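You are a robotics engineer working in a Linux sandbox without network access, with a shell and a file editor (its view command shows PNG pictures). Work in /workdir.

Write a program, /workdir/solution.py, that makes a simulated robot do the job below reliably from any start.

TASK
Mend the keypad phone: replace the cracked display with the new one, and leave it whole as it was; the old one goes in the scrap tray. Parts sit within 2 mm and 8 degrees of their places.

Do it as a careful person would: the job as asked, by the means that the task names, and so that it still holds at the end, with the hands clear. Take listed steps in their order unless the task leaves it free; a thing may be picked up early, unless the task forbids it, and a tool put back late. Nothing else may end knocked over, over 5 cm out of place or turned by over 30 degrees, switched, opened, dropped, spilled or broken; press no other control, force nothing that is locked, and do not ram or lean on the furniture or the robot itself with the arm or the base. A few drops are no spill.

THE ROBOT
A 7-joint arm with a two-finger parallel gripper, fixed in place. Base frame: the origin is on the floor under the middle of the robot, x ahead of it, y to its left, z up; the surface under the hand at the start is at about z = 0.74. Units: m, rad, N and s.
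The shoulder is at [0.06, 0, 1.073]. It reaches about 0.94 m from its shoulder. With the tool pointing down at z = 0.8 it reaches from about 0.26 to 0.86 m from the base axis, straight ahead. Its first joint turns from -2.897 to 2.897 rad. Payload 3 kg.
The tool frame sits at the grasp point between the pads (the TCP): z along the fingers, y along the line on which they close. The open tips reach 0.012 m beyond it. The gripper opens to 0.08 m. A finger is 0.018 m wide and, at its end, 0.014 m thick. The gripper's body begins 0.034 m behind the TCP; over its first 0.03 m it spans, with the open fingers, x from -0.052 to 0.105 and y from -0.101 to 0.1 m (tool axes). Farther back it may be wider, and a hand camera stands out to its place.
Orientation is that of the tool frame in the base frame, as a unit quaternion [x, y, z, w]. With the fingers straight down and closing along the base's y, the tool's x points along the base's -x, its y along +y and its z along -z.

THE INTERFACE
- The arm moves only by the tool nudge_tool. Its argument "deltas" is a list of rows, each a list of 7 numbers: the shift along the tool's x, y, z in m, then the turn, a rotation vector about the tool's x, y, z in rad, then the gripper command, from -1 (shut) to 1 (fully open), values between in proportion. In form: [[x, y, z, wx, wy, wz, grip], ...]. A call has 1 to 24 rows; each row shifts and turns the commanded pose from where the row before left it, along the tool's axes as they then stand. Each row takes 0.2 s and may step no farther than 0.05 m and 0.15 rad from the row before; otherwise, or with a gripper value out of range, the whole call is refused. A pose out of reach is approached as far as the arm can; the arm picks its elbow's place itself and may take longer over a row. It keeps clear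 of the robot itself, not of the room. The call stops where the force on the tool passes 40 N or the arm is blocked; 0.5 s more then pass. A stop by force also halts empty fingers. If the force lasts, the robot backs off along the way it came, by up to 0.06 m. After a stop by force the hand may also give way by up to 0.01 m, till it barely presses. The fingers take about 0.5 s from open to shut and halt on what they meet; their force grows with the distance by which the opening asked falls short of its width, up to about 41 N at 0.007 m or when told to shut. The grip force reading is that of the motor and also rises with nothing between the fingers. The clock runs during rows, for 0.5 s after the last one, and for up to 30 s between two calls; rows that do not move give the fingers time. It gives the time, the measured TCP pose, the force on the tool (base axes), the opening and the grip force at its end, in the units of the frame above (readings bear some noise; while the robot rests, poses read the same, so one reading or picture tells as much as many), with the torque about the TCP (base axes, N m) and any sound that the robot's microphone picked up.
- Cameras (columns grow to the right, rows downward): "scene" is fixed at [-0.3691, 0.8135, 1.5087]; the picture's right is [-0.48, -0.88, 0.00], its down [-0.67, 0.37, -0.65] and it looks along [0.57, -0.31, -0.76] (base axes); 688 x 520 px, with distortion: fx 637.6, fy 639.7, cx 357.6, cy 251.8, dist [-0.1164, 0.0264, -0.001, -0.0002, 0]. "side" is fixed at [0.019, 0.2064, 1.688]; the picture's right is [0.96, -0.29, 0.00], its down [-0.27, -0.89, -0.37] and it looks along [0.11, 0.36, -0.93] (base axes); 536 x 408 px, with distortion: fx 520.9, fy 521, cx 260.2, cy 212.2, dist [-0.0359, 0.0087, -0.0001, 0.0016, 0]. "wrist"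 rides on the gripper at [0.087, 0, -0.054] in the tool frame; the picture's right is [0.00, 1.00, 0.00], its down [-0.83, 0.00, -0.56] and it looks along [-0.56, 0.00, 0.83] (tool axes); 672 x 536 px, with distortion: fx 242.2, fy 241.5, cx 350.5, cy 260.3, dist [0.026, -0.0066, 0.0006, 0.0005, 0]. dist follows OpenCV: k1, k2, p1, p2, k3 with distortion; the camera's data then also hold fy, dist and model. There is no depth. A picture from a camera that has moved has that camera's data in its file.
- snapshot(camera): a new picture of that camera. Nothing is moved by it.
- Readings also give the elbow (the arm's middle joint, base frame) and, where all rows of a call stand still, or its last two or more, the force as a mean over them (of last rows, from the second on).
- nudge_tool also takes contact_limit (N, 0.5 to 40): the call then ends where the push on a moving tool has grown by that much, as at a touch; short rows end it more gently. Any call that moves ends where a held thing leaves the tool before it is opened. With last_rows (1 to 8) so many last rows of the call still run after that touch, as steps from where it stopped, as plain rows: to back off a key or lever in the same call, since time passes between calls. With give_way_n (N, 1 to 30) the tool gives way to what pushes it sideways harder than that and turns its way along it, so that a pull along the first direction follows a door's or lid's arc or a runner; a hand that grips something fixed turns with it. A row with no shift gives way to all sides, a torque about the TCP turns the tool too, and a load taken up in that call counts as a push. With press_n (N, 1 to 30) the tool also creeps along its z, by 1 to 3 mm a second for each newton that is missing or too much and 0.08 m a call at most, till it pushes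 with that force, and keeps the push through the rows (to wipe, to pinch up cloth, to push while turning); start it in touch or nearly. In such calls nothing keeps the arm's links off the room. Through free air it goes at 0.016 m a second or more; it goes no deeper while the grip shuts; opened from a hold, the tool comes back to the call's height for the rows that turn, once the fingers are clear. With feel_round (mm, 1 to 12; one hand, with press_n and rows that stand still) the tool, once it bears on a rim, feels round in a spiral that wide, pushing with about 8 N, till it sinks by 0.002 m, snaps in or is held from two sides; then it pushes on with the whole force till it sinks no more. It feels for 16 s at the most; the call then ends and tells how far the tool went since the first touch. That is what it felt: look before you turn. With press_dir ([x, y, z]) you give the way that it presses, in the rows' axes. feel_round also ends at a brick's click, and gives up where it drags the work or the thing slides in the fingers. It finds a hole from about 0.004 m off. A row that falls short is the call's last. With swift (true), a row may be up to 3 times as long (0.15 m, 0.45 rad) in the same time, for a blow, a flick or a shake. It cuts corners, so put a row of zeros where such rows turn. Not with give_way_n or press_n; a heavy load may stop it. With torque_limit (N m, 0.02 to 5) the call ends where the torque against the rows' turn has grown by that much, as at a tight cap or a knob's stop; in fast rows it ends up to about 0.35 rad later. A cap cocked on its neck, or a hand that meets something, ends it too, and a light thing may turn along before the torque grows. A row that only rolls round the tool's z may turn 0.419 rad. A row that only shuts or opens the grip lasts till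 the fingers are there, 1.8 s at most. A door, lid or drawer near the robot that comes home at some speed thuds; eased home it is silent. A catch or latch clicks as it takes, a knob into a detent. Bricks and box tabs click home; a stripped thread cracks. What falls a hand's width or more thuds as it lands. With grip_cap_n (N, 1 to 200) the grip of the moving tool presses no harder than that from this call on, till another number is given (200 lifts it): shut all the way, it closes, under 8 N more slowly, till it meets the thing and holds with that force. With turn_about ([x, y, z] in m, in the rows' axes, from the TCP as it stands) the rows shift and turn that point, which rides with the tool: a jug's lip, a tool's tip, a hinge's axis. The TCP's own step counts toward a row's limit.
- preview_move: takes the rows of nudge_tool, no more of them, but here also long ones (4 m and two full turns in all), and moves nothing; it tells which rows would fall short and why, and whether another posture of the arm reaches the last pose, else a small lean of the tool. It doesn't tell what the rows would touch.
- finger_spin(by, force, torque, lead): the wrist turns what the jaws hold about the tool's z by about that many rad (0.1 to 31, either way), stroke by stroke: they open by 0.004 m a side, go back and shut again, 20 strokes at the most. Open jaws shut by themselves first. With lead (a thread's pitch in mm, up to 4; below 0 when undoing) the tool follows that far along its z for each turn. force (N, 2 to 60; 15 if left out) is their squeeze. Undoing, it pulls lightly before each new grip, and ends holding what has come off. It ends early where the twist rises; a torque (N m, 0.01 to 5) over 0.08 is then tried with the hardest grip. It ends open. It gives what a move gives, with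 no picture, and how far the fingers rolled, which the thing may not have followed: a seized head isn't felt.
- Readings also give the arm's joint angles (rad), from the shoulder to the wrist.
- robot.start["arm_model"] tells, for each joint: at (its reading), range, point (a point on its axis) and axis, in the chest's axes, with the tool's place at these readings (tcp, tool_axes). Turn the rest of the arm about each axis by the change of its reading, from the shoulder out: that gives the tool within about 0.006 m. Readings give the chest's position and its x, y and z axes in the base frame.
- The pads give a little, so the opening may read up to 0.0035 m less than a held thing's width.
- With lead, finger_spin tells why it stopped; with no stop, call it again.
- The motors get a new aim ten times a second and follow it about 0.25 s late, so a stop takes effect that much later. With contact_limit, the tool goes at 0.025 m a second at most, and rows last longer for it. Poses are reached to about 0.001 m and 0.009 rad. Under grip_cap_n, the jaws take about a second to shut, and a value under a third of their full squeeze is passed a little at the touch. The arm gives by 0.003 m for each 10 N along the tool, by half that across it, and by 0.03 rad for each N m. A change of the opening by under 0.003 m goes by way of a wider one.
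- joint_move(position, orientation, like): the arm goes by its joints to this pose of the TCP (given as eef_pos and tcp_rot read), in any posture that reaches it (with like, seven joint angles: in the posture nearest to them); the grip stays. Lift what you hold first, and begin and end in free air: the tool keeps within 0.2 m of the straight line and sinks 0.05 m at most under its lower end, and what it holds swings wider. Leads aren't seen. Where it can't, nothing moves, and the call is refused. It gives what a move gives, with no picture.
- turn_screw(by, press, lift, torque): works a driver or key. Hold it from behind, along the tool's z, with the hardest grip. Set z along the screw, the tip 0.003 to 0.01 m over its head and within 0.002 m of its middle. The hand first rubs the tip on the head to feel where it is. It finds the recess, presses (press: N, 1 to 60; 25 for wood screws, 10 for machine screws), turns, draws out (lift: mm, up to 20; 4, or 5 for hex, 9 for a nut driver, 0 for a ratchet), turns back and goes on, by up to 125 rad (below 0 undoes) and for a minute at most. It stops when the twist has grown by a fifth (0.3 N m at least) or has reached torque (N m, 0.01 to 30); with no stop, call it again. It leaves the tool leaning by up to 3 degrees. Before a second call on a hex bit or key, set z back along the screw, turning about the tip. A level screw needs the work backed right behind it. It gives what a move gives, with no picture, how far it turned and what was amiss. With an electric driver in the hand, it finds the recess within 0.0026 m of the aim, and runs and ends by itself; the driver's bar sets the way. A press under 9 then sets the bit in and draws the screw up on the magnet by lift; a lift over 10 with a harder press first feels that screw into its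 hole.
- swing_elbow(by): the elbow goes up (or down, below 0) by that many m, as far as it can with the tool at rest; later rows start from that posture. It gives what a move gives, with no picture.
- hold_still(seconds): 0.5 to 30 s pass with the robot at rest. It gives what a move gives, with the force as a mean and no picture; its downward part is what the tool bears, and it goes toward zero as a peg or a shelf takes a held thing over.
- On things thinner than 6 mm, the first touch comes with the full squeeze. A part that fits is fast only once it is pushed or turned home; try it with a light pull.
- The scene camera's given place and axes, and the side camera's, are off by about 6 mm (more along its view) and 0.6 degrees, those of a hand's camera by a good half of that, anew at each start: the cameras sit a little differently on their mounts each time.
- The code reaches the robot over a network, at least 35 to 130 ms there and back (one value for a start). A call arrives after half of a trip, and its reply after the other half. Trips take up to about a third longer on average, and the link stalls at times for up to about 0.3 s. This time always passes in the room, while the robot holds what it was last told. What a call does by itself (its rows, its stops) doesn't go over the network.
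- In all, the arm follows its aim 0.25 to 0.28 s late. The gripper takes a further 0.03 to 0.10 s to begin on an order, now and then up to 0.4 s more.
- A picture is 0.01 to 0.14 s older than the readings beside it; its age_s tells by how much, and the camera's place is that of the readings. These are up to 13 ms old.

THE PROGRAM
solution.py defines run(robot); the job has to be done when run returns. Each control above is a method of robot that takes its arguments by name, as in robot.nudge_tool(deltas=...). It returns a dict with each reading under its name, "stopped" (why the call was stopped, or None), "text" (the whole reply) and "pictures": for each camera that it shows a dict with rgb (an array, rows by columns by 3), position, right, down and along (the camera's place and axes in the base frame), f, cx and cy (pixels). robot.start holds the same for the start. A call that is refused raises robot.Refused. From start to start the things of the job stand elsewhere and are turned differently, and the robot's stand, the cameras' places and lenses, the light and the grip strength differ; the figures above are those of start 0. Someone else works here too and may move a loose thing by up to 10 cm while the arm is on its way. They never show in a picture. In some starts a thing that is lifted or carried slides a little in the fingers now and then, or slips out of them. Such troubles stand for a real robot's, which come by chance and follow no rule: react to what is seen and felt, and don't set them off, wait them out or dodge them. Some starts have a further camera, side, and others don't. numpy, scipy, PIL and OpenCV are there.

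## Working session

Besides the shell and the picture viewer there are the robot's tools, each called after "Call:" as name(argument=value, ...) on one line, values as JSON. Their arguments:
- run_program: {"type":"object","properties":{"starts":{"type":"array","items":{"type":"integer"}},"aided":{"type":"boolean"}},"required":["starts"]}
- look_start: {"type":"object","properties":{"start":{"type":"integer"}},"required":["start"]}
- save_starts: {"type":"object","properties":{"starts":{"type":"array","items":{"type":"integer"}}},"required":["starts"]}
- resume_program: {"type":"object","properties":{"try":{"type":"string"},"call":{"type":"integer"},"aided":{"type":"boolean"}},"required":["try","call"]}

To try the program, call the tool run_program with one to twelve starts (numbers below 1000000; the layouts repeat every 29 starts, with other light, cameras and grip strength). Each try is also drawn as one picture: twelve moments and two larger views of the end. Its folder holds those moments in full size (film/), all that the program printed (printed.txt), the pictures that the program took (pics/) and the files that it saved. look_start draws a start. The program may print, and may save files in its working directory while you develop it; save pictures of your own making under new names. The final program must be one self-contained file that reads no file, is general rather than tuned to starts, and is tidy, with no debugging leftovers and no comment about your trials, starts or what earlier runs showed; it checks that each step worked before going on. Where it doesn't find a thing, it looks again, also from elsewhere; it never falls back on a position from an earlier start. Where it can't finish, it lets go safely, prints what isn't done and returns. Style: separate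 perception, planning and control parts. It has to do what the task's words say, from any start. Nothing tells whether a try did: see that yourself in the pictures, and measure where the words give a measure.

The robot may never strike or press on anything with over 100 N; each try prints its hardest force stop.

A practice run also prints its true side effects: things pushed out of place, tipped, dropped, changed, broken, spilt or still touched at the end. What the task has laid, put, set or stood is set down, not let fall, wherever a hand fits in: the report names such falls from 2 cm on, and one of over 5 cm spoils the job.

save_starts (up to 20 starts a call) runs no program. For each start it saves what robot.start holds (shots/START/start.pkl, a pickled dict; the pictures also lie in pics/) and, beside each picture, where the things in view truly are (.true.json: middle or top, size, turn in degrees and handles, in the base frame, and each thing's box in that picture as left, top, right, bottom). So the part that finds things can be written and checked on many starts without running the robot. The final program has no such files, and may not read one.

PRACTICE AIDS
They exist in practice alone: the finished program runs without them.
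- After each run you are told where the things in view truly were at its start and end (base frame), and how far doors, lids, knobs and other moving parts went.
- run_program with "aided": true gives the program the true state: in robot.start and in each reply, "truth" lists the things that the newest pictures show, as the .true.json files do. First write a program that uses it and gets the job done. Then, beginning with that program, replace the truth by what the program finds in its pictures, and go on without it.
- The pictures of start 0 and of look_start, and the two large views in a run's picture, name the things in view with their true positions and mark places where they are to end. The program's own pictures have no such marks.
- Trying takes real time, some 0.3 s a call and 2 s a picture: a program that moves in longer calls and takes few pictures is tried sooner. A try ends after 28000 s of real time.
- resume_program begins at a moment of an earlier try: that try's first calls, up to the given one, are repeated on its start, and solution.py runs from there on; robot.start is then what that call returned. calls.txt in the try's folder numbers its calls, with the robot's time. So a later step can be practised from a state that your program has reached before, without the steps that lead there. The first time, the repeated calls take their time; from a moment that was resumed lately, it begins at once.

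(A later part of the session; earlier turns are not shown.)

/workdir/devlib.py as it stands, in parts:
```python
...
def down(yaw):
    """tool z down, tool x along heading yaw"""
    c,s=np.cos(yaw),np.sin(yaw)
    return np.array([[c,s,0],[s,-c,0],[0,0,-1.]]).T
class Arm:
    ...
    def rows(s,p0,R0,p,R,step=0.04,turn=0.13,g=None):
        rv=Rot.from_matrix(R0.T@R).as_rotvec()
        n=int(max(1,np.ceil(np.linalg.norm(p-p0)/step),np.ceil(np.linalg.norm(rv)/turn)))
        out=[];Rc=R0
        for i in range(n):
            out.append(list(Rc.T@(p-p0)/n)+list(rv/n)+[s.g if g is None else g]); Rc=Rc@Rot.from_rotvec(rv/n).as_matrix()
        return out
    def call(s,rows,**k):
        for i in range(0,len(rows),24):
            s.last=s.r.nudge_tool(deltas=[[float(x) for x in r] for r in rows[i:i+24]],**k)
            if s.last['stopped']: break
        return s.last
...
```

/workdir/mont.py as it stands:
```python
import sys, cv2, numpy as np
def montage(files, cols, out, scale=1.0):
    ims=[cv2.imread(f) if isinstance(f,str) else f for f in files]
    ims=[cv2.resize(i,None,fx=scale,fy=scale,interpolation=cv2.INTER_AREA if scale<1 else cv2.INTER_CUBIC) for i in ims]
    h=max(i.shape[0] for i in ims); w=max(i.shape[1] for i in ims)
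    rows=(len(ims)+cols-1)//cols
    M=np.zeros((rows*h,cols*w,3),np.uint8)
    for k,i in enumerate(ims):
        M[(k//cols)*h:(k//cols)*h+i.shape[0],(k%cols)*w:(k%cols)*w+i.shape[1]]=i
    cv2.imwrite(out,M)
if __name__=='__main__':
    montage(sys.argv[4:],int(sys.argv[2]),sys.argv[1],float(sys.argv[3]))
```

```bash
cd /workdir; ls runs/005_start0/pics/*wrist.png; python3 - <<'E'
import cv2,glob
from mont import montage
f=sorted(glob.glob('runs/005_start0/pics/*wrist.png'))
ims=[cv2.imread(x)[:450][::-1,::-1].copy() for x in f[1:]]
montage([ims[i] for i in (0,3,4,6)],2,'v/a.png',1.4)
montage([ims[i][100:330,180:480] for i in (7,8)],2,'v/b.png',3)
E
```

```text
runs/005_start0/pics/000_wrist.png
runs/005_start0/pics/004_wrist.png
runs/005_start0/pics/006_wrist.png
runs/005_start0/pics/008_wrist.png
runs/005_start0/pics/010_wrist.png
runs/005_start0/pics/013_wrist.png
runs/005_start0/pics/015_wrist.png
runs/005_start0/pics/017_wrist.png
runs/005_start0/pics/022_wrist.png
runs/005_start0/pics/029_wrist.png
```

View /workdir/v/a.png

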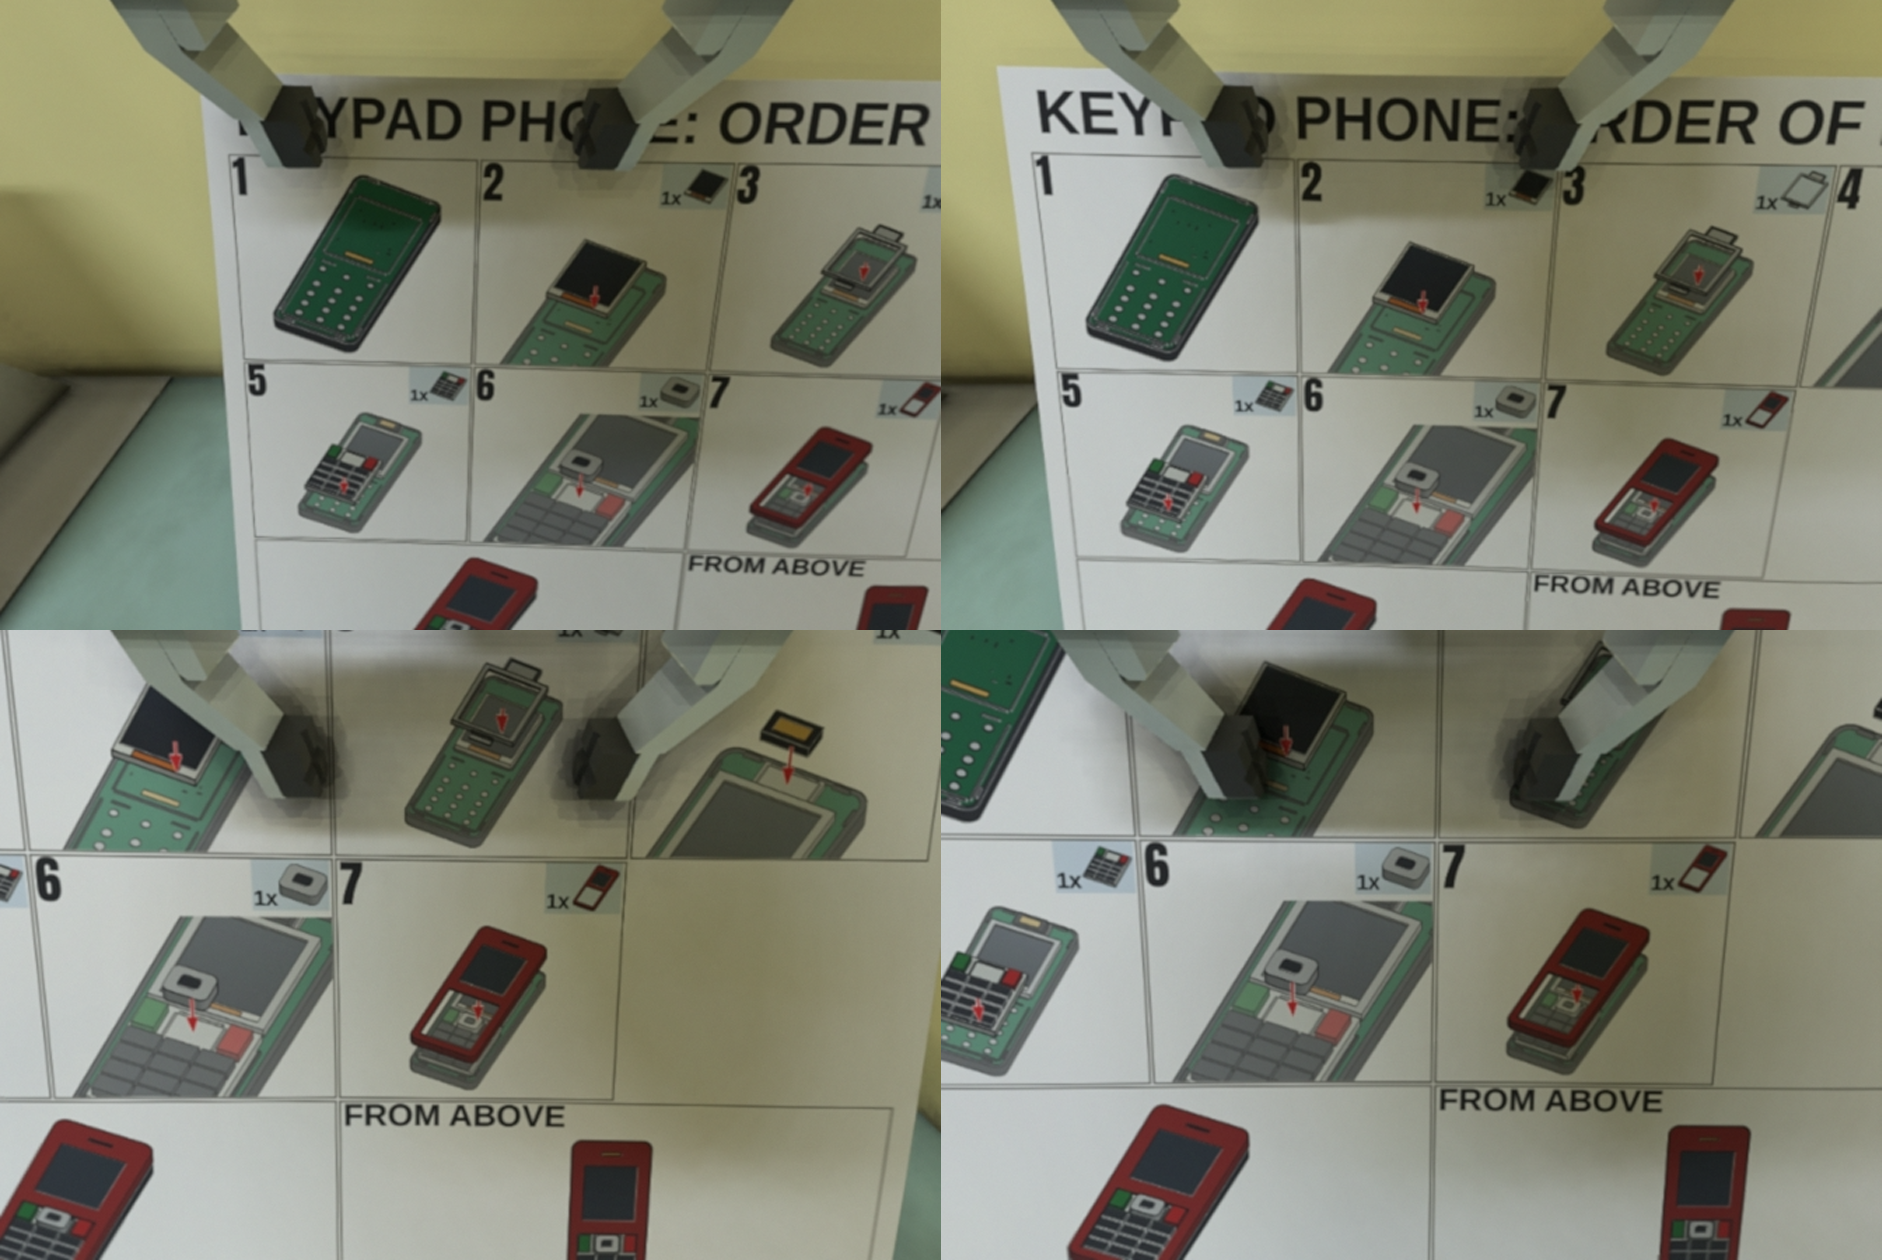

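View /workdir/v/b.png

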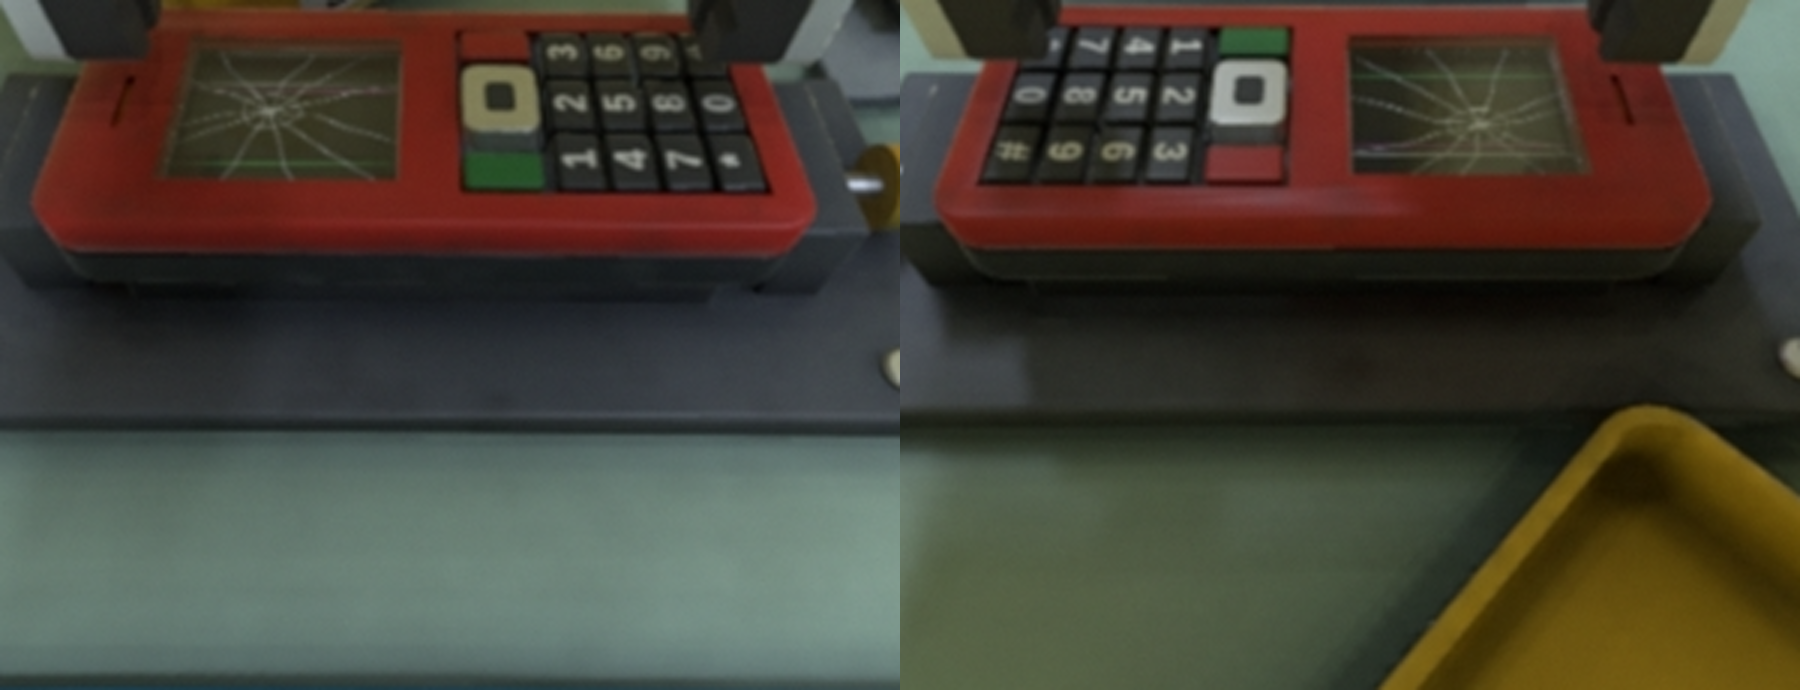

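```bash
cd /workdir; cat > solution.py <<'E'
import sys; sys.path.insert(0,'/workdir')
from devlib import *
def run(robot):
    a=Arm(robot)
    T={t['name']:t for t in robot.start['truth']}
    c=np.array(T['front cover']['centre'])
    R=down(-np.pi/2)
    pc,Rc=a.p,a.R
    def go(p,R,still=0,step=0.04,tag='',**k):
        nonlocal pc,Rc
        p=np.array(p,float)
        a.call(a.rows(pc,Rc,p,R,step)+[[0]*6+[a.g]]*still,**k); pc,Rc=p,R
        print(tag,np.round((p-c)*1000,1),'err',np.round((a.p-p)*1000,1),np.round(Rot.from_matrix(a.R@R.T).as_rotvec()*1000,1),a.last['joint angles'],a.last['contact_force'],a.last['time_s'],a.last['stopped'])
    go(c+[0,0,0.2],R)
    go(c+[0,0,0.08],R)
    for i in range(12): go(pc+[0.0003,0,0],R,tag='x')
    for i in range(12): go(pc-[0.0003,0,0],R,tag='-x')
    for i in range(8): go(pc+[0,0.0005,0],R,tag='y')
    for i in range(8): go(pc-[0,0,0.0005],R,tag='-z')
    for i in range(4):
        go(c+[0,0,0.08],R,tag='up'); go(c+[0,0,0.05],R,tag='down')
    for i in range(4):
        go(c+[0,0,0.08],R,tag='up'); go(c+[0,0,0.05],R,step=0.003,tag='slow down')
    for i in range(4):
        go(c+[0,0,0.08],R,tag='up'); go(c+[0,0,0.05],R,step=0.003,tag='cl down',contact_limit=5)
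    for i in range(4):
        go(c+[0,0,0.08],R,tag='up',still=5); go(c+[0,0,0.05],R,tag='down still',still=8)
E
```

```text
(no output)
```

Call:
run_program(starts=[0], aided=true)

```text
start 0: the program ran to its end; ended at 87 s after 74 calls; force stops 0; side effects: none; picture: runs/006_start0/film.png
truly, at the start (base frame, m): new display middle [0.197, 0.468, 0.755], turned 8.0 degrees; keypad middle [0.12, 0.572, 0.774], turned 0.0 degrees; menu rocker middle [0.12, 0.588, 0.777], turned 0.0 degrees; display frame middle [0.12, 0.625, 0.773], turned 0.0 degrees; front cover middle [0.12, 0.6, 0.774], turned 0.0 degrees; cracked display middle [0.12, 0.621, 0.772], turned 0.0 degrees; scrap top [0.237, 0.643, 0.744], turned -46.0 degrees; thumb nut middle [-0.193, 0.529, 0.752], turned 180.0 degrees; nylon washer middle [-0.238, 0.481, 0.755], turned 0.0 degrees; thumb nut middle [-0.193, 0.582, 0.752], turned 180.0 degrees; nylon washer middle [-0.238, 0.547, 0.755], turned 0.0 degrees; work rest middle [-0.035, 0.585, 0.75], turned 0.0 degrees; corner block middle [-0.301, 0.48, 0.753], turned 0.0 degrees; thumb nut middle [-0.193, 0.634, 0.752], turned 180.0 degrees; nylon washer middle [-0.238, 0.613, 0.755], turned 0.0 degrees; fittings board middle [-0.25, 0.58, 0.746], turned 0.0 degrees
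truly, at the end (base frame, m): new display middle [0.197, 0.468, 0.755], turned 8.0 degrees; keypad middle [0.12, 0.572, 0.774], turned 0.0 degrees; menu rocker middle [0.12, 0.588, 0.777], turned 0.0 degrees; display frame middle [0.12, 0.625, 0.773], turned 0.0 degrees; front cover middle [0.12, 0.6, 0.774], turned 0.0 degrees; cracked display middle [0.12, 0.621, 0.772], turned 0.0 degrees; scrap top [0.237, 0.643, 0.744], turned -46.0 degrees; scrap tray middle [0.237, 0.643, 0.751], turned -46.0 degrees; work rest middle [-0.035, 0.585, 0.75], turned 0.0 degrees; display rest middle [0.197, 0.468, 0.746], turned 5.0 degrees; keypad phone leaflet middle [0.117, 0.846, 0.873], turned -1.0 degrees; thumb nut middle [-0.193, 0.582, 0.752], turned 180.0 degrees; thumb nut middle [-0.193, 0.634, 0.752], turned 180.0 degrees; thumb nut middle [-0.193, 0.529, 0.752], turned 180.0 degrees; thumb nut middle [-0.193, 0.687, 0.752], turned 180.0 degrees; nylon washer middle [-0.238, 0.613, 0.755], turned 0.0 degrees
, 0.262, 2.012, -0.237, 0.609, 0.059] [1.4, -0.1, 0.2] 53.7 None
up [ 0.  0. 80.] err [-2.3 -2.2  0.5] [ 0.  0. -0.] [1.194, 0.485, 0.284, 2.025, -0.215, 0.66, 0.045] [0.7, -0.2, -0.7] 54.5 None
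slow down [ 0.  0. 50.] err [ 0.9 -0.3 -0.6] [-2.8 -0.  -0. ] [1.204, 0.555, 0.265, 2.007, -0.243, 0.611, 0.059] [-0.6, -0.2, -0.7] 57.1 None
up [ 0.  0. 80.] err [1.5 0.4 0.5] [-2.8 -0.  -0. ] [1.185, 0.492, 0.288, 2.014, -0.218, 0.667, 0.044] [-0.2, -0.6, 0.0] 57.9 None
cl down [ 0.  0. 50.] err [ 0.3 -1.3  0.5] [-2.8 -0.  -0. ] [1.199, 0.55, 0.271, 2.012, -0.246, 0.611, 0.063] [0.0, 1.0, -1.1] 60.5 None
up [ 0.  0. 80.] err [ 0.5 -2.  -0.2] [-2.8 -0.  -0. ] [1.182, 0.489, 0.293, 2.023, -0.222, 0.66, 0.047] [0.5, -0.5, -0.9] 61.3 None
cl down [ 0.  0. 50.] err [-0.3 -0.4  0.4] [-2.8 -0.  -0. ] [1.197, 0.553, 0.274, 2.009, -0.25, 0.613, 0.066] [0.7, -0.5, -1.3] 63.9 None
up [ 0.  0. 80.] err [-1.1 -0.4  1.1] [ 0.  0. -0.] [1.18, 0.49, 0.298, 2.018, -0.225, 0.665, 0.051] [1.0, -0.4, 0.0] 64.7 None
cl down [ 0.  0. 50.] err [ 0.4 -0.3  1.5] [-2.8 -0.  -0. ] [1.192, 0.552, 0.279, 2.009, -0.251, 0.614, 0.066] [0.5, -0.6, 0.1] 67.3 None
up [ 0.  0. 80.] err [1.9 0.4 3.1] [-2.8 -0.  -0. ] [1.171, 0.49, 0.302, 2.012, -0.227, 0.672, 0.047] [0.7, -0.2, 0.6] 68.1 None
cl down [ 0.  0. 50.] err [ 0.  -1.2 -0.4] [-2.8 -0.  -0. ] [1.213, 0.552, 0.257, 2.012, -0.234, 0.607, 0.054] [-0.3, 0.7, 0.6] 70.7 None
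up [ 0.  0. 80.] err [ 0.6  0.  -1.1] [-2.8 -0.  -0. ] [1.197, 0.494, 0.278, 2.014, -0.211, 0.661, 0.038] [0.0, 0.0, -0.3] 72.5 None
down still [ 0.  0. 50.] err [-0.4 -0.7 -0.5] [-2.8 -0.  -0. ] [1.21, 0.552, 0.26, 2.011, -0.237, 0.609, 0.058] [0.2, 0.7, -1.6] 74.8 None
up [ 0.  0. 80.] err [-0.1  0.3  0.3] [-2.8 -0.  -0. ] [1.194, 0.492, 0.283, 2.014, -0.215, 0.665, 0.042] [0.2, 0.3, -0.3] 76.7 None
down still [ 0.  0. 50.] err [-0.4  0.7  0.5] [-2.8 -0.  -0. ] [1.206, 0.553, 0.265, 2.005, -0.241, 0.614, 0.061] [-0.8, 0.3, 0.5] 79.0 None
up [ 0.  0. 80.] err [ 0.7 -0.4  0.5] [-2.8 -0.  -0. ] [1.187, 0.49, 0.288, 2.016, -0.216, 0.665, 0.044] [0.2, -0.7, 0.3] 80.8 None
down still [ 0.  0. 50.] err [0.5 0.  0.8] [-2.8 -0.  -0. ] [1.201, 0.552, 0.271, 2.009, -0.244, 0.613, 0.061] [-0.4, -0.2, 0.0] 83.2 None
up [ 0.  0. 80.] err [-1.   0.3 -0.7] [-2.8 -0.  -0. ] [1.187, 0.494, 0.291, 2.014, -0.222, 0.665, 0.049] [0.4, -0.4, -0.3] 85.0 None
down still [ 0.  0. 50.] err [-1.7 -0.7 -0.5] [-2.8 -0.  -0. ] [1.199, 0.555, 0.274, 2.009, -0.25, 0.611, 0.068] [0.4, -0.4, 0.1] 87.4 None
```

```bash
cd /workdir; cat $(ls -d runs/* | tail -1)/printed.txt
```

```text
 [  0.   0. 200.] err [-0.3 -1.  -0.7] [ 0.  -2.8  5.7] [1.138, 0.283, 0.353, 1.979, -0.126, 0.899, -0.021] [0.4, 0.4, 0.5] 3.2 None
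 [ 0.  0. 80.] err [0.6 0.2 1.7] [ 1.4 -4.2 -0. ] [1.201, 0.487, 0.274, 2.018, -0.213, 0.661, 0.042] [1.0, -0.3, 0.1] 4.5 None
x [ 0.3  0.  80. ] err [0.7 0.5 0.9] [ 1.4 -4.2 -0. ] [1.201, 0.489, 0.274, 2.016, -0.213, 0.661, 0.04] [-0.5, 0.6, -1.0] 5.2 None
x [ 0.6  0.  80. ] err [0.4 0.5 0.9] [ 1.4 -4.2 -0. ] [1.201, 0.489, 0.274, 2.016, -0.213, 0.661, 0.04] [0.6, -0.9, 0.1] 6.0 None
x [ 0.9  0.  80. ] err [0.1 0.5 0.9] [ 1.4 -4.2 -0. ] [1.201, 0.489, 0.274, 2.016, -0.213, 0.661, 0.04] [0.9, -0.1, 0.3] 6.8 None
x [ 1.2  0.  80. ] err [-0.3  0.5  0.9] [ 1.4 -4.2 -0. ] [1.201, 0.489, 0.274, 2.016, -0.213, 0.661, 0.04] [0.0, -0.6, -0.2] 7.6 None
x [ 1.5  0.  80. ] err [ 0.5 -0.3  0.1] [ 1.4 -4.2 -0. ] [1.199, 0.49, 0.274, 2.018, -0.213, 0.658, 0.04] [1.0, 0.6, 0.2] 8.4 None
x [ 1.8  0.  80. ] err [ 0.1 -0.2  0.2] [ 1.4 -4.2 -0. ] [1.199, 0.489, 0.274, 2.018, -0.213, 0.658, 0.04] [-0.3, -0.1, 0.1] 9.2 None
x [ 2.1  0.  80. ] err [-0.2 -0.2  0.1] [ 1.4 -4.2 -0. ] [1.199, 0.489, 0.274, 2.018, -0.213, 0.658, 0.04] [-0.3, -0.1, 0.0] 10.1 None
x [ 2.4  0.  80. ] err [ 0.6 -0.4  0.3] [ 1.4 -4.2 -0. ] [1.197, 0.489, 0.274, 2.019, -0.213, 0.658, 0.038] [-0.4, 0.9, 0.0] 10.9 None
x [ 2.7  0.  80. ] err [ 0.2 -0.4  0.3] [ 1.4 -4.2 -0. ] [1.197, 0.489, 0.272, 2.019, -0.213, 0.658, 0.038] [-0.3, 0.3, 0.3] 11.7 None
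x [ 3.  0. 80.] err [-0.1 -0.4  0.3] [ 1.4 -4.2 -0. ] [1.197, 0.489, 0.272, 2.019, -0.213, 0.658, 0.038] [0.0, -0.6, -0.3] 12.5 None
x [ 3.3  0.  80. ] err [0.8 0.1 1.2] [ 1.4 -4.2 -0. ] [1.196, 0.487, 0.274, 2.018, -0.211, 0.661, 0.035] [-0.7, -0.2, -0.6] 13.3 None
x [ 3.6  0.  80. ] err [0.5 0.  0.1] [ 1.4 -4.2 -0. ] [1.196, 0.49, 0.272, 2.016, -0.213, 0.658, 0.037] [-0.7, 0.1, 0.1] 14.1 None
-x [ 3.3  0.  80. ] err [-0.5 -0.3  0.3] [ 4.2 -4.2 -0. ] [1.197, 0.489, 0.274, 2.019, -0.213, 0.658, 0.038] [-0.6, -0.3, -1.2] 14.8 None
-x [ 3.  0. 80.] err [ 0.6 -0.8  0.2] [ 1.4 -4.2 -0. ] [1.196, 0.487, 0.274, 2.021, -0.213, 0.658, 0.037] [0.9, 0.0, 0.2] 15.6 None
-x [ 2.7  0.  80. ] err [ 0.  -0.2  0.3] [ 1.4 -4.2 -0. ] [1.197, 0.489, 0.274, 2.018, -0.213, 0.658, 0.038] [-0.6, 0.1, 0.2] 16.4 None
-x [ 2.4  0.  80. ] err [ 0.4 -0.3  0.2] [ 1.4 -4.2 -0. ] [1.197, 0.489, 0.274, 2.019, -0.213, 0.658, 0.038] [0.2, 0.0, 0.1] 17.3 None
-x [ 2.1  0.  80. ] err [ 0.  -1.2  0.3] [ 4.2 -4.2 -0. ] [1.197, 0.487, 0.274, 2.023, -0.213, 0.656, 0.038] [-0.2, 0.3, -0.3] 18.1 None
-x [ 1.8  0.  80. ] err [ 0.6 -0.9  1.5] [ 1.4 -4.2 -0. ] [1.197, 0.483, 0.274, 2.023, -0.213, 0.658, 0.038] [0.8, -0.1, 0.2] 18.9 None
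-x [ 1.5  0.  80. ] err [-0.2 -0.7  0.2] [ 1.4 -4.2 -0. ] [1.199, 0.487, 0.274, 2.021, -0.213, 0.658, 0.04] [0.2, 1.1, 0.2] 19.7 None
-x [ 1.2  0.  80. ] err [ 0.1 -0.7  0.3] [ 1.4 -4.2 -0. ] [1.199, 0.487, 0.274, 2.021, -0.213, 0.658, 0.04] [-0.1, -0.1, -0.2] 20.5 None
-x [ 0.9  0.  80. ] err [ 0.4 -0.7  0.3] [ 1.4 -4.2 -0. ] [1.199, 0.487, 0.274, 2.021, -0.213, 0.658, 0.04] [-0.6, 0.3, 0.3] 21.3 None
-x [ 0.6  0.  80. ] err [-0.2 -0.2  1.6] [ 1.4 -4.2 -0. ] [1.201, 0.485, 0.276, 2.019, -0.213, 0.66, 0.042] [-1.1, -0.5, -0.6] 22.1 None
-x [ 0.3  0.  80. ] err [ 0.2 -0.3  1.5] [ 1.4 -4.2 -0. ] [1.199, 0.487, 0.276, 2.019, -0.213, 0.66, 0.042] [-0.7, -0.5, -0.5] 22.9 None
-x [ 0.  0. 80.] err [ 0.5 -0.3  1.5] [ 1.4 -4.2 -0. ] [1.199, 0.487, 0.276, 2.019, -0.213, 0.66, 0.042] [-0.5, -0.3, 0.4] 23.7 None
y [ 0.   0.5 80. ] err [0.8 0.1 1.4] [ 1.4 -4.2 -0. ] [1.199, 0.489, 0.276, 2.016, -0.213, 0.661, 0.042] [0.5, -0.1, -0.1] 24.5 None
y [ 0.  1. 80.] err [ 0.9 -0.3  0.3] [ 1.4 -4.2 -0. ] [1.201, 0.49, 0.274, 2.016, -0.215, 0.66, 0.042] [-0.3, -0.3, 0.8] 25.3 None
y [ 0.   1.5 80. ] err [1.2 0.  0.3] [ 1.4 -4.2 -0. ] [1.201, 0.492, 0.274, 2.011, -0.215, 0.661, 0.042] [0.4, -0.4, 1.1] 26.1 None
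y [ 0.  2. 80.] err [0.4 0.1 0.4] [ 1.4 -4.2 -0. ] [1.203, 0.494, 0.274, 2.011, -0.215, 0.661, 0.044] [0.6, 0.2, 0.8] 26.9 None
y [ 0.   2.5 80. ] err [ 0.8  0.3 -1.2] [ 1.4 -4.2 -0. ] [1.203, 0.499, 0.274, 2.005, -0.216, 0.661, 0.044] [-0.3, -0.4, 0.2] 27.7 None
y [ 0.  3. 80.] err [ 0.7  0.1 -0.8] [ 1.4 -4.2 -0. ] [1.203, 0.497, 0.274, 2.005, -0.216, 0.661, 0.044] [0.6, -0.6, 0.0] 28.5 None
y [ 0.   3.5 80. ] err [ 0.  -0.2  0.3] [ 1.4 -4.2 -0. ] [1.203, 0.497, 0.274, 2.005, -0.215, 0.665, 0.044] [-0.2, 0.1, 0.2] 29.3 None
y [ 0.  4. 80.] err [0.6 0.2 1.2] [ 1.4 -4.2 -0. ] [1.203, 0.497, 0.274, 2.002, -0.215, 0.668, 0.044] [0.6, -0.3, 0.6] 30.1 None
-z [ 0.   4.  79.5] err [-0.9 -0.1  0.7] [ 1.4 -4.2 -0. ] [1.204, 0.497, 0.274, 2.004, -0.216, 0.665, 0.045] [0.0, -1.0, -0.5] 30.9 None
-z [ 0.  4. 79.] err [-0.1 -0.4  0.3] [ 1.4 -4.2 -0. ] [1.203, 0.499, 0.274, 2.005, -0.216, 0.661, 0.045] [0.0, 0.4, -1.1] 31.7 None
-z [ 0.   4.  78.5] err [-0.1 -0.4  0.9] [ 1.4 -4.2 -0. ] [1.203, 0.499, 0.274, 2.005, -0.216, 0.663, 0.045] [0.5, 0.1, 1.0] 32.5 None
-z [ 0.  4. 78.] err [-1.  -0.2  1.2] [ 1.4 -4.2 -0. ] [1.204, 0.499, 0.274, 2.004, -0.216, 0.663, 0.047] [1.1, -0.1, -0.1] 33.2 None
-z [ 0.   4.  77.5] err [-0.8 -0.2  0.6] [ 1.4 -4.2 -0. ] [1.204, 0.503, 0.274, 2.004, -0.218, 0.661, 0.047] [0.2, 0.2, -0.6] 34.1 None
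-z [ 0.  4. 77.] err [-1.  -0.2  0.2] [ 1.4 -4.2 -0. ] [1.206, 0.504, 0.274, 2.004, -0.218, 0.66, 0.049] [0.0, 0.8, -0.9] 34.9 None
-z [ 0.   4.  76.5] err [0.2 0.5 0.8] [ 1.4 -4.2 -0. ] [1.204, 0.504, 0.272, 2.0, -0.218, 0.66, 0.045] [0.7, 0.6, -0.9] 35.6 None
-z [ 0.  4. 76.] err [-0.3 -0.7  0.9] [ 4.2 -4.2 -0. ] [1.204, 0.503, 0.274, 2.005, -0.218, 0.658, 0.047] [-0.9, 0.0, 0.6] 36.4 None
up [ 0.  0. 80.] err [-0.4  0.9  1.6] [ 4.2 -4.2 -0. ] [1.201, 0.487, 0.278, 2.016, -0.215, 0.661, 0.045] [-0.2, 0.2, -0.4] 37.3 None
down [ 0.  0. 50.] err [-1.7 -1.8  2.5] [ 1.4 -4.2 -0. ] [1.213, 0.543, 0.26, 2.019, -0.241, 0.606, 0.065] [0.4, -0.3, 0.0] 38.2 None
up [ 0.  0. 80.] err [-1.2 -1.1  3.5] [ 1.4 -4.2  1.4] [1.194, 0.48, 0.284, 2.025, -0.216, 0.663, 0.045] [0.4, 0.9, -0.7] 39.0 None
down [ 0.  0. 50.] err [-0.3  1.   3.2] [ 1.4 -4.2 -0. ] [1.206, 0.546, 0.265, 2.009, -0.244, 0.613, 0.065] [-0.2, 0.2, 0.8] 40.1 None
up [ 0.  0. 80.] err [-1.2 -0.1  1.7] [ 4.2 -4.2 -0. ] [1.19, 0.487, 0.286, 2.019, -0.222, 0.661, 0.051] [-0.9, 0.2, 1.0] 41.0 None
down [ 0.  0. 50.] err [-1.8  0.2  3. ] [ 1.4 -4.2 -0. ] [1.204, 0.546, 0.269, 2.011, -0.25, 0.611, 0.07] [0.2, 0.3, 0.7] 41.8 None
up [ 0.  0. 80.] err [-1.6 -2.6  1.1] [ 0.  0. -0.] [1.183, 0.483, 0.295, 2.028, -0.222, 0.661, 0.049] [-0.7, 0.2, -0.3] 42.6 None
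down [ 0.  0. 50.] err [ 0.  -2.3  0.3] [-2.8 -0.   2.8] [1.196, 0.55, 0.276, 2.016, -0.25, 0.609, 0.066] [0.1, -1.5, -0.6] 43.5 None
up [ 0.  0. 80.] err [ 2.5 -2.1  0. ] [ 0.  0. -0.] [1.175, 0.489, 0.297, 2.023, -0.225, 0.661, 0.045] [0.0, 0.1, -0.1] 44.3 None
slow down [ 0.  0. 50.] err [ 0.1 -0.5  0.5] [-2.8 -0.  -0. ] [1.192, 0.553, 0.279, 2.009, -0.253, 0.614, 0.068] [-0.1, 0.1, -0.5] 46.9 None
up [ 0.  0. 80.] err [ 0.2  0.4 -0.1] [-2.8 -0.  -0. ] [1.175, 0.494, 0.302, 2.014, -0.229, 0.667, 0.052] [-0.6, 0.6, -0.1] 47.7 None
slow down [ 0.  0. 50.] err [0.4 0.  0.9] [-2.8 -0.  -0. ] [1.213, 0.55, 0.258, 2.007, -0.232, 0.613, 0.054] [-0.5, -0.2, 1.0] 50.3 None
up [ 0.  0. 80.] err [-0.1 -0.1  1.6] [ 0.  0. -0.] [1.196, 0.487, 0.279, 2.018, -0.209, 0.665, 0.04] [0.0, -0.3, 0.5] 51.1 None
slow down [ 0.  0. 50.] err [-0.7 -1.   0.3] [-2.8 -0.  -0. ] [1.21, 0.55, 0.262, 2.012, -0.237, 0.609, 0.059] [1.4, -0.1, 0.2] 53.7 None
up [ 0.  0. 80.] err [-2.3 -2.2  0.5] [ 0.  0. -0.] [1.194, 0.485, 0.284, 2.025, -0.215, 0.66, 0.045] [0.7, -0.2, -0.7] 54.5 None
slow down [ 0.  0. 50.] err [ 0.9 -0.3 -0.6] [-2.8 -0.  -0. ] [1.204, 0.555, 0.265, 2.007, -0.243, 0.611, 0.059] [-0.6, -0.2, -0.7] 57.1 None
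up [ 0.  0. 80.] err [1.5 0.4 0.5] [-2.8 -0.  -0. ] [1.185, 0.492, 0.288, 2.014, -0.218, 0.667, 0.044] [-0.2, -0.6, 0.0] 57.9 None
cl down [ 0.  0. 50.] err [ 0.3 -1.3  0.5] [-2.8 -0.  -0. ] [1.199, 0.55, 0.271, 2.012, -0.246, 0.611, 0.063] [0.0, 1.0, -1.1] 60.5 None
up [ 0.  0. 80.] err [ 0.5 -2.  -0.2] [-2.8 -0.  -0. ] [1.182, 0.489, 0.293, 2.023, -0.222, 0.66, 0.047] [0.5, -0.5, -0.9] 61.3 None
cl down [ 0.  0. 50.] err [-0.3 -0.4  0.4] [-2.8 -0.  -0. ] [1.197, 0.553, 0.274, 2.009, -0.25, 0.613, 0.066] [0.7, -0.5, -1.3] 63.9 None
up [ 0.  0. 80.] err [-1.1 -0.4  1.1] [ 0.  0. -0.] [1.18, 0.49, 0.298, 2.018, -0.225, 0.665, 0.051] [1.0, -0.4, 0.0] 64.7 None
cl down [ 0.  0. 50.] err [ 0.4 -0.3  1.5] [-2.8 -0.  -0. ] [1.192, 0.552, 0.279, 2.009, -0.251, 0.614, 0.066] [0.5, -0.6, 0.1] 67.3 None
up [ 0.  0. 80.] err [1.9 0.4 3.1] [-2.8 -0.  -0. ] [1.171, 0.49, 0.302, 2.012, -0.227, 0.672, 0.047] [0.7, -0.2, 0.6] 68.1 None
cl down [ 0.  0. 50.] err [ 0.  -1.2 -0.4] [-2.8 -0.  -0. ] [1.213, 0.552, 0.257, 2.012, -0.234, 0.607, 0.054] [-0.3, 0.7, 0.6] 70.7 None
up [ 0.  0. 80.] err [ 0.6  0.  -1.1] [-2.8 -0.  -0. ] [1.197, 0.494, 0.278, 2.014, -0.211, 0.661, 0.038] [0.0, 0.0, -0.3] 72.5 None
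down still [ 0.  0. 50.] err [-0.4 -0.7 -0.5] [-2.8 -0.  -0. ] [1.21, 0.552, 0.26, 2.011, -0.237, 0.609, 0.058] [0.2, 0.7, -1.6] 74.8 None
up [ 0.  0. 80.] err [-0.1  0.3  0.3] [-2.8 -0.  -0. ] [1.194, 0.492, 0.283, 2.014, -0.215, 0.665, 0.042] [0.2, 0.3, -0.3] 76.7 None
down still [ 0.  0. 50.] err [-0.4  0.7  0.5] [-2.8 -0.  -0. ] [1.206, 0.553, 0.265, 2.005, -0.241, 0.614, 0.061] [-0.8, 0.3, 0.5] 79.0 None
up [ 0.  0. 80.] err [ 0.7 -0.4  0.5] [-2.8 -0.  -0. ] [1.187, 0.49, 0.288, 2.016, -0.216, 0.665, 0.044] [0.2, -0.7, 0.3] 80.8 None
down still [ 0.  0. 50.] err [0.5 0.  0.8] [-2.8 -0.  -0. ] [1.201, 0.552, 0.271, 2.009, -0.244, 0.613, 0.061] [-0.4, -0.2, 0.0] 83.2 None
up [ 0.  0. 80.] err [-1.   0.3 -0.7] [-2.8 -0.  -0. ] [1.187, 0.494, 0.291, 2.014, -0.222, 0.665, 0.049] [0.4, -0.4, -0.3] 85.0 None
down still [ 0.  0. 50.] err [-1.7 -0.7 -0.5] [-2.8 -0.  -0. ] [1.199, 0.555, 0.274, 2.009, -0.25, 0.611, 0.068] [0.4, -0.4, 0.1] 87.4 None
```

```bash
cd /workdir; cat > devlib.py <<'E'
import numpy as np, cv2, json, pickle
from scipy.spatial.transform import Rotation as Rot
np.set_printoptions(suppress=True,linewidth=200)
def Rz(a): return Rot.from_euler('z',a).as_matrix()
def Rx(a): return Rot.from_euler('x',a).as_matrix()
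def Ry(a): return Rot.from_euler('y',a).as_matrix()
def down(yaw):
    c,s=np.cos(yaw),np.sin(yaw)
    return np.array([[c,s,0],[s,-c,0],[0,0,-1.]]).T
class Arm:
    def __init__(s,robot,g=None):
        s.r=robot; s.last=robot.start; s.g=min(1,max(-1,s.last['opening']/0.04-1)) if g is None else g
        s.pc,s.Rc=s.p,s.R; s.log=[]; s.T={}; s.upd(robot.start)
    def upd(s,r):
        for t in r.get('truth') or []: s.T[t['name']]=t
    @property
    def p(s): return np.array(s.last['eef_pos'])
    @property
    def R(s): return Rot.from_quat(s.last['tcp_rot']).as_matrix()
    def rows(s,p0,R0,p,R,step=0.04,turn=0.13,g=None):
        rv=Rot.from_matrix(R0.T@R).as_rotvec()
        n=int(max(1,np.ceil(np.linalg.norm(p-p0)/step-1e-6),np.ceil(np.linalg.norm(rv)/turn)))
        out=[];Rc=R0
        for i in range(n):
            out.append(list(Rc.T@(p-p0)/n)+list(rv/n)+[s.g if g is None else g]); Rc=Rc@Rot.from_rotvec(rv/n).as_matrix()
        return out
    def call(s,rows,**k):
        for i in range(0,len(rows),24):
            s.last=s.r.nudge_tool(deltas=[[float(x) for x in r] for r in rows[i:i+24]],**k)
            if s.last['stopped']: break
        return s.last
    def say(s,tag):
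        L=s.last
        extra={k:v for k,v in L.items() if k not in ('stopped','text','time_s','eef_pos','tcp_rot','contact_force','ft_torque','opening','gripper_force','joint angles','elbow',"joints allow a turn about the tool's z of",'chest position','chest axes','truth','pictures')}
        print(tag,L['eef_pos'],'F',L['contact_force'],'M',L['ft_torque'],'op',L['opening'],L['gripper_force'],L['stopped'] or '',extra or '','t',L['time_s'])
    def move(s,p,R=None,step=0.04,still=0,tag='move',quiet=False,**k):
        R=s.Rc if R is None else R
        p=np.array(p,float)
        s.call(s.rows(s.pc,s.Rc,p,R,step)+[[0]*6+[s.g]]*still,**k)
        s.pc,s.Rc=p,R
        if s.last['stopped']: s.pc=s.p
        if not quiet: s.say(f'{tag} err {np.round((s.p-p)*1000,1)}')
        return s.last
    def fine(s,p,R=None,tol=0.0004,tolz=0.0006,n=10,step=0.04):
        p=np.array(p,float)
        s.move(p,R,step=step,quiet=True,still=1)
        for i in range(n):
            e=s.p-p
            if np.linalg.norm(e[:2])<tol and abs(e[2])<tolz: break
            s.move(s.pc-0.5*e,quiet=True)
        s.say(f'fine({i}) err {np.round((s.p-p)*1000,1)}')
        s.pc=p.copy()
    def grip(s,w,n=1,**k):
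        s.g=float(np.clip(w/0.04-1,-1,1)); s.call([[0]*6+[s.g]]*n,**k); s.say(f'grip {w}')
        return s.last
    def snap(s,tag='',cam='wrist'):
        r=s.r.snapshot(camera=cam); s.upd(r)
        s.log.append(dict(tag=tag,pic=r['pictures'][cam],state={k:v for k,v in s.last.items() if k not in('pictures','truth')},truth=r.get('truth')))
        return r
    def truth(s,*names):
        for n in names:
            t=s.T.get(n); print('   truth',n,t and (t.get('centre'),t.get('size'),t.get('yaw'),t.get('tilt'),t.get('foot_top_z')))
    def save(s): pickle.dump(s.log,open('log.pkl','wb'))
E
cat > solution.py <<'E'
import sys; sys.path.insert(0,'/workdir')
from devlib import *
def run(robot):
    a=Arm(robot)
    c=np.array(a.T['front cover']['centre']); c[2]=0
    R=down(-np.pi/2)
    a.move(c+[0,0,0.95],R)
    a.grip(0.066)
    a.move(c+[0,0,0.81],R)
    a.fine(c+[0,0,0.7835]); a.snap('pre')
    a.grip(0,n=3); a.snap('gripped')
    for i in range(10):
        a.move(a.pc+[0,0,0.001],still=1)
    a.snap('pulled'); a.truth('front cover','keypad')
    a.move(a.pc+[0,0,0.04],step=0.005); a.snap('lifted'); a.truth('front cover','keypad')
    a.move(c+[-0.12,0.0,0.85],step=0.02); a.snap('over rest')
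    a.save()
E
```

```text
(no output)
```

Call:
run_program(starts=[0], aided=true)

```text
start 0: the program ran to its end; ended at 32 s after 31 calls; force stops 0; side effects: kp cover is still touched; picture: runs/007_start0/film.png
truly, at the start (base frame, m): new display middle [0.197, 0.468, 0.755], turned 8.0 degrees; keypad middle [0.12, 0.572, 0.774], turned 0.0 degrees; menu rocker middle [0.12, 0.588, 0.777], turned 0.0 degrees; display frame middle [0.12, 0.625, 0.773], turned 0.0 degrees; front cover middle [0.12, 0.6, 0.774], turned 0.0 degrees; cracked display middle [0.12, 0.621, 0.772], turned 0.0 degrees; scrap top [0.237, 0.643, 0.744], turned -46.0 degrees; thumb nut middle [-0.193, 0.529, 0.752], turned 180.0 degrees; nylon washer middle [-0.238, 0.481, 0.755], turned 0.0 degrees; thumb nut middle [-0.193, 0.582, 0.752], turned 180.0 degrees; nylon washer middle [-0.238, 0.547, 0.755], turned 0.0 degrees; work rest middle [-0.035, 0.585, 0.75], turned 0.0 degrees; corner block middle [-0.301, 0.48, 0.753], turned 0.0 degrees; thumb nut middle [-0.193, 0.634, 0.752], turned 180.0 degrees; nylon washer middle [-0.238, 0.613, 0.755], turned 0.0 degrees; fittings board middle [-0.25, 0.58, 0.746], turned 0.0 degrees
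truly, at the end (base frame, m): new display middle [0.197, 0.468, 0.755], turned 8.0 degrees; ear speaker middle [0.12, 0.649, 0.774], turned 0.0 degrees; keypad middle [0.12, 0.572, 0.774], turned 0.0 degrees; menu rocker middle [0.12, 0.588, 0.777], turned 0.0 degrees; display frame middle [0.12, 0.625, 0.773], turned 0.0 degrees; front cover middle [0.002, 0.601, 0.84], turned 0.0 degrees; cracked display middle [0.12, 0.621, 0.772], turned 0.0 degrees; scrap top [0.237, 0.643, 0.744], turned -46.0 degrees; work rest middle [-0.035, 0.585, 0.75], turned 0.0 degrees; thumb nut middle [-0.193, 0.582, 0.752], turned 180.0 degrees; thumb nut middle [-0.193, 0.634, 0.752], turned 180.0 degrees; thumb nut middle [-0.193, 0.529, 0.752], turned 180.0 degrees; thumb nut middle [-0.193, 0.687, 0.752], turned 180.0 degrees; nylon washer middle [-0.238, 0.613, 0.755], turned 0.0 degrees; display rest middle [0.197, 0.468, 0.746], turned 5.0 degrees; scrap tray middle [0.237, 0.643, 0.751], turned -46.0 degrees
move err [-0.2 -0.8 -1.4] [0.1198, 0.5992, 0.9486] F [0.4, 0.6, 0.6] M [-0.03, 0.01, -0.05] op 0.0799 0.1   t 3.2
grip 0.066 [0.1197, 0.5989, 0.9484] F [-0.5, -0.3, -0.2] M [-0.01, 0.0, 0.02] op 0.0661 0.1  {'mean force': [0.34, -0.13, -0.08]} t 4.2
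move err [ 1.5 -1.5 -1.2] [0.1215, 0.5985, 0.8088] F [0.6, -1.0, -0.5] M [0.0, -0.02, -0.03] op 0.0661 0.1   t 5.6
fine(9) err [ 0.3 -0.1  0.3] [0.1203, 0.5999, 0.7838] F [-0.3, 0.8, -0.2] M [0.01, 0.0, 0.03] op 0.0661 0.0   t 14.0
grip 0 [0.1201, 0.6, 0.7839] F [0.0, 1.1, 0.4] M [0.0, 0.01, -0.02] op 0.0492 40.6  {'mean force': [-0.1, 0.01, -0.1]} t 15.9
move err [ 0.1  0.  -0.6] [0.1201, 0.6, 0.7839] F [2.7, -0.8, -0.1] M [0.01, 0.01, 0.04] op 0.0492 41.1   t 17.0
move err [ 0.1  0.  -1.5] [0.1201, 0.6, 0.784] F [0.2, 0.4, -3.9] M [0.01, 0.01, 0.03] op 0.0494 40.9   t 18.8
move err [-0.1 -0.2  0. ] [0.1199, 0.5998, 0.7865] F [0.5, -0.6, 0.6] M [0.01, 0.01, 0.05] op 0.0494 41.5  {'heard': 'pop'} t 20.5
move err [-0.3 -0.1  1. ] [0.1197, 0.5999, 0.7885] F [0.2, -0.3, -0.7] M [0.0, 0.01, 0.01] op 0.0494 40.9   t 21.5
move err [-0.5 -1.   0.9] [0.1195, 0.599, 0.7894] F [0.4, -0.2, 0.7] M [0.0, -0.01, -0.04] op 0.0494 41.0   t 22.5
move err [-0.6 -1.   1. ] [0.1194, 0.599, 0.7905] F [-0.6, 0.3, 0.2] M [-0.01, -0.02, -0.02] op 0.0494 40.7   t 23.5
move err [-0.6 -1.  -0.1] [0.1194, 0.599, 0.7904] F [-1.1, -0.5, -0.7] M [-0.01, 0.02, -0.04] op 0.0494 41.3   t 24.5
move err [-0.3 -0.2 -0.2] [0.1197, 0.5998, 0.7913] F [0.2, -0.4, 0.3] M [0.01, -0.02, -0.01] op 0.0494 41.3   t 25.5
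move err [-0.1  0.   1.1] [0.1199, 0.6, 0.7936] F [0.2, -0.4, -0.8] M [0.01, 0.02, 0.0] op 0.0494 41.0   t 26.5
move err [-0.2  0.2  1. ] [0.1198, 0.6002, 0.7945] F [0.3, 0.2, -0.2] M [-0.01, -0.01, -0.01] op 0.0494 41.4   t 27.5
   truth front cover ([0.12, 0.6, 0.784], [0.05, 0.116, 0.008], 0.0, 0, [0.781, 0.788])
   truth keypad ([0.12, 0.572, 0.774], [0.04, 0.049, 0.008], 0.0, 0, [0.77, 0.778])
move err [-1.   0.5  0.4] [0.119, 0.6005, 0.8339] F [-0.2, 0.4, -0.5] M [0.04, -0.04, 0.04] op 0.0494 41.2   t 29.9
   truth front cover ([0.119, 0.601, 0.824], [0.05, 0.116, 0.008], 0.0, 0, [0.82, 0.828])
   truth keypad ([0.12, 0.572, 0.774], [0.04, 0.049, 0.008], 0.0, 0, [0.77, 0.778])
move err [2.1 0.7 0. ] [0.0021, 0.6007, 0.85] F [0.6, 0.2, 0.1] M [0.01, 0.01, -0.01] op 0.0494 40.8   t 32.0
```

```bash
cd /workdir; d=$(ls -d runs/* | tail -1); ls $d; python3 mont.py v/a.png 3 1 $(ls $d/pics/*wrist.png | tail -n +2)
```

```text
calls.txt
film
film.png
log.pkl
pics
printed.txt
solution.py
```

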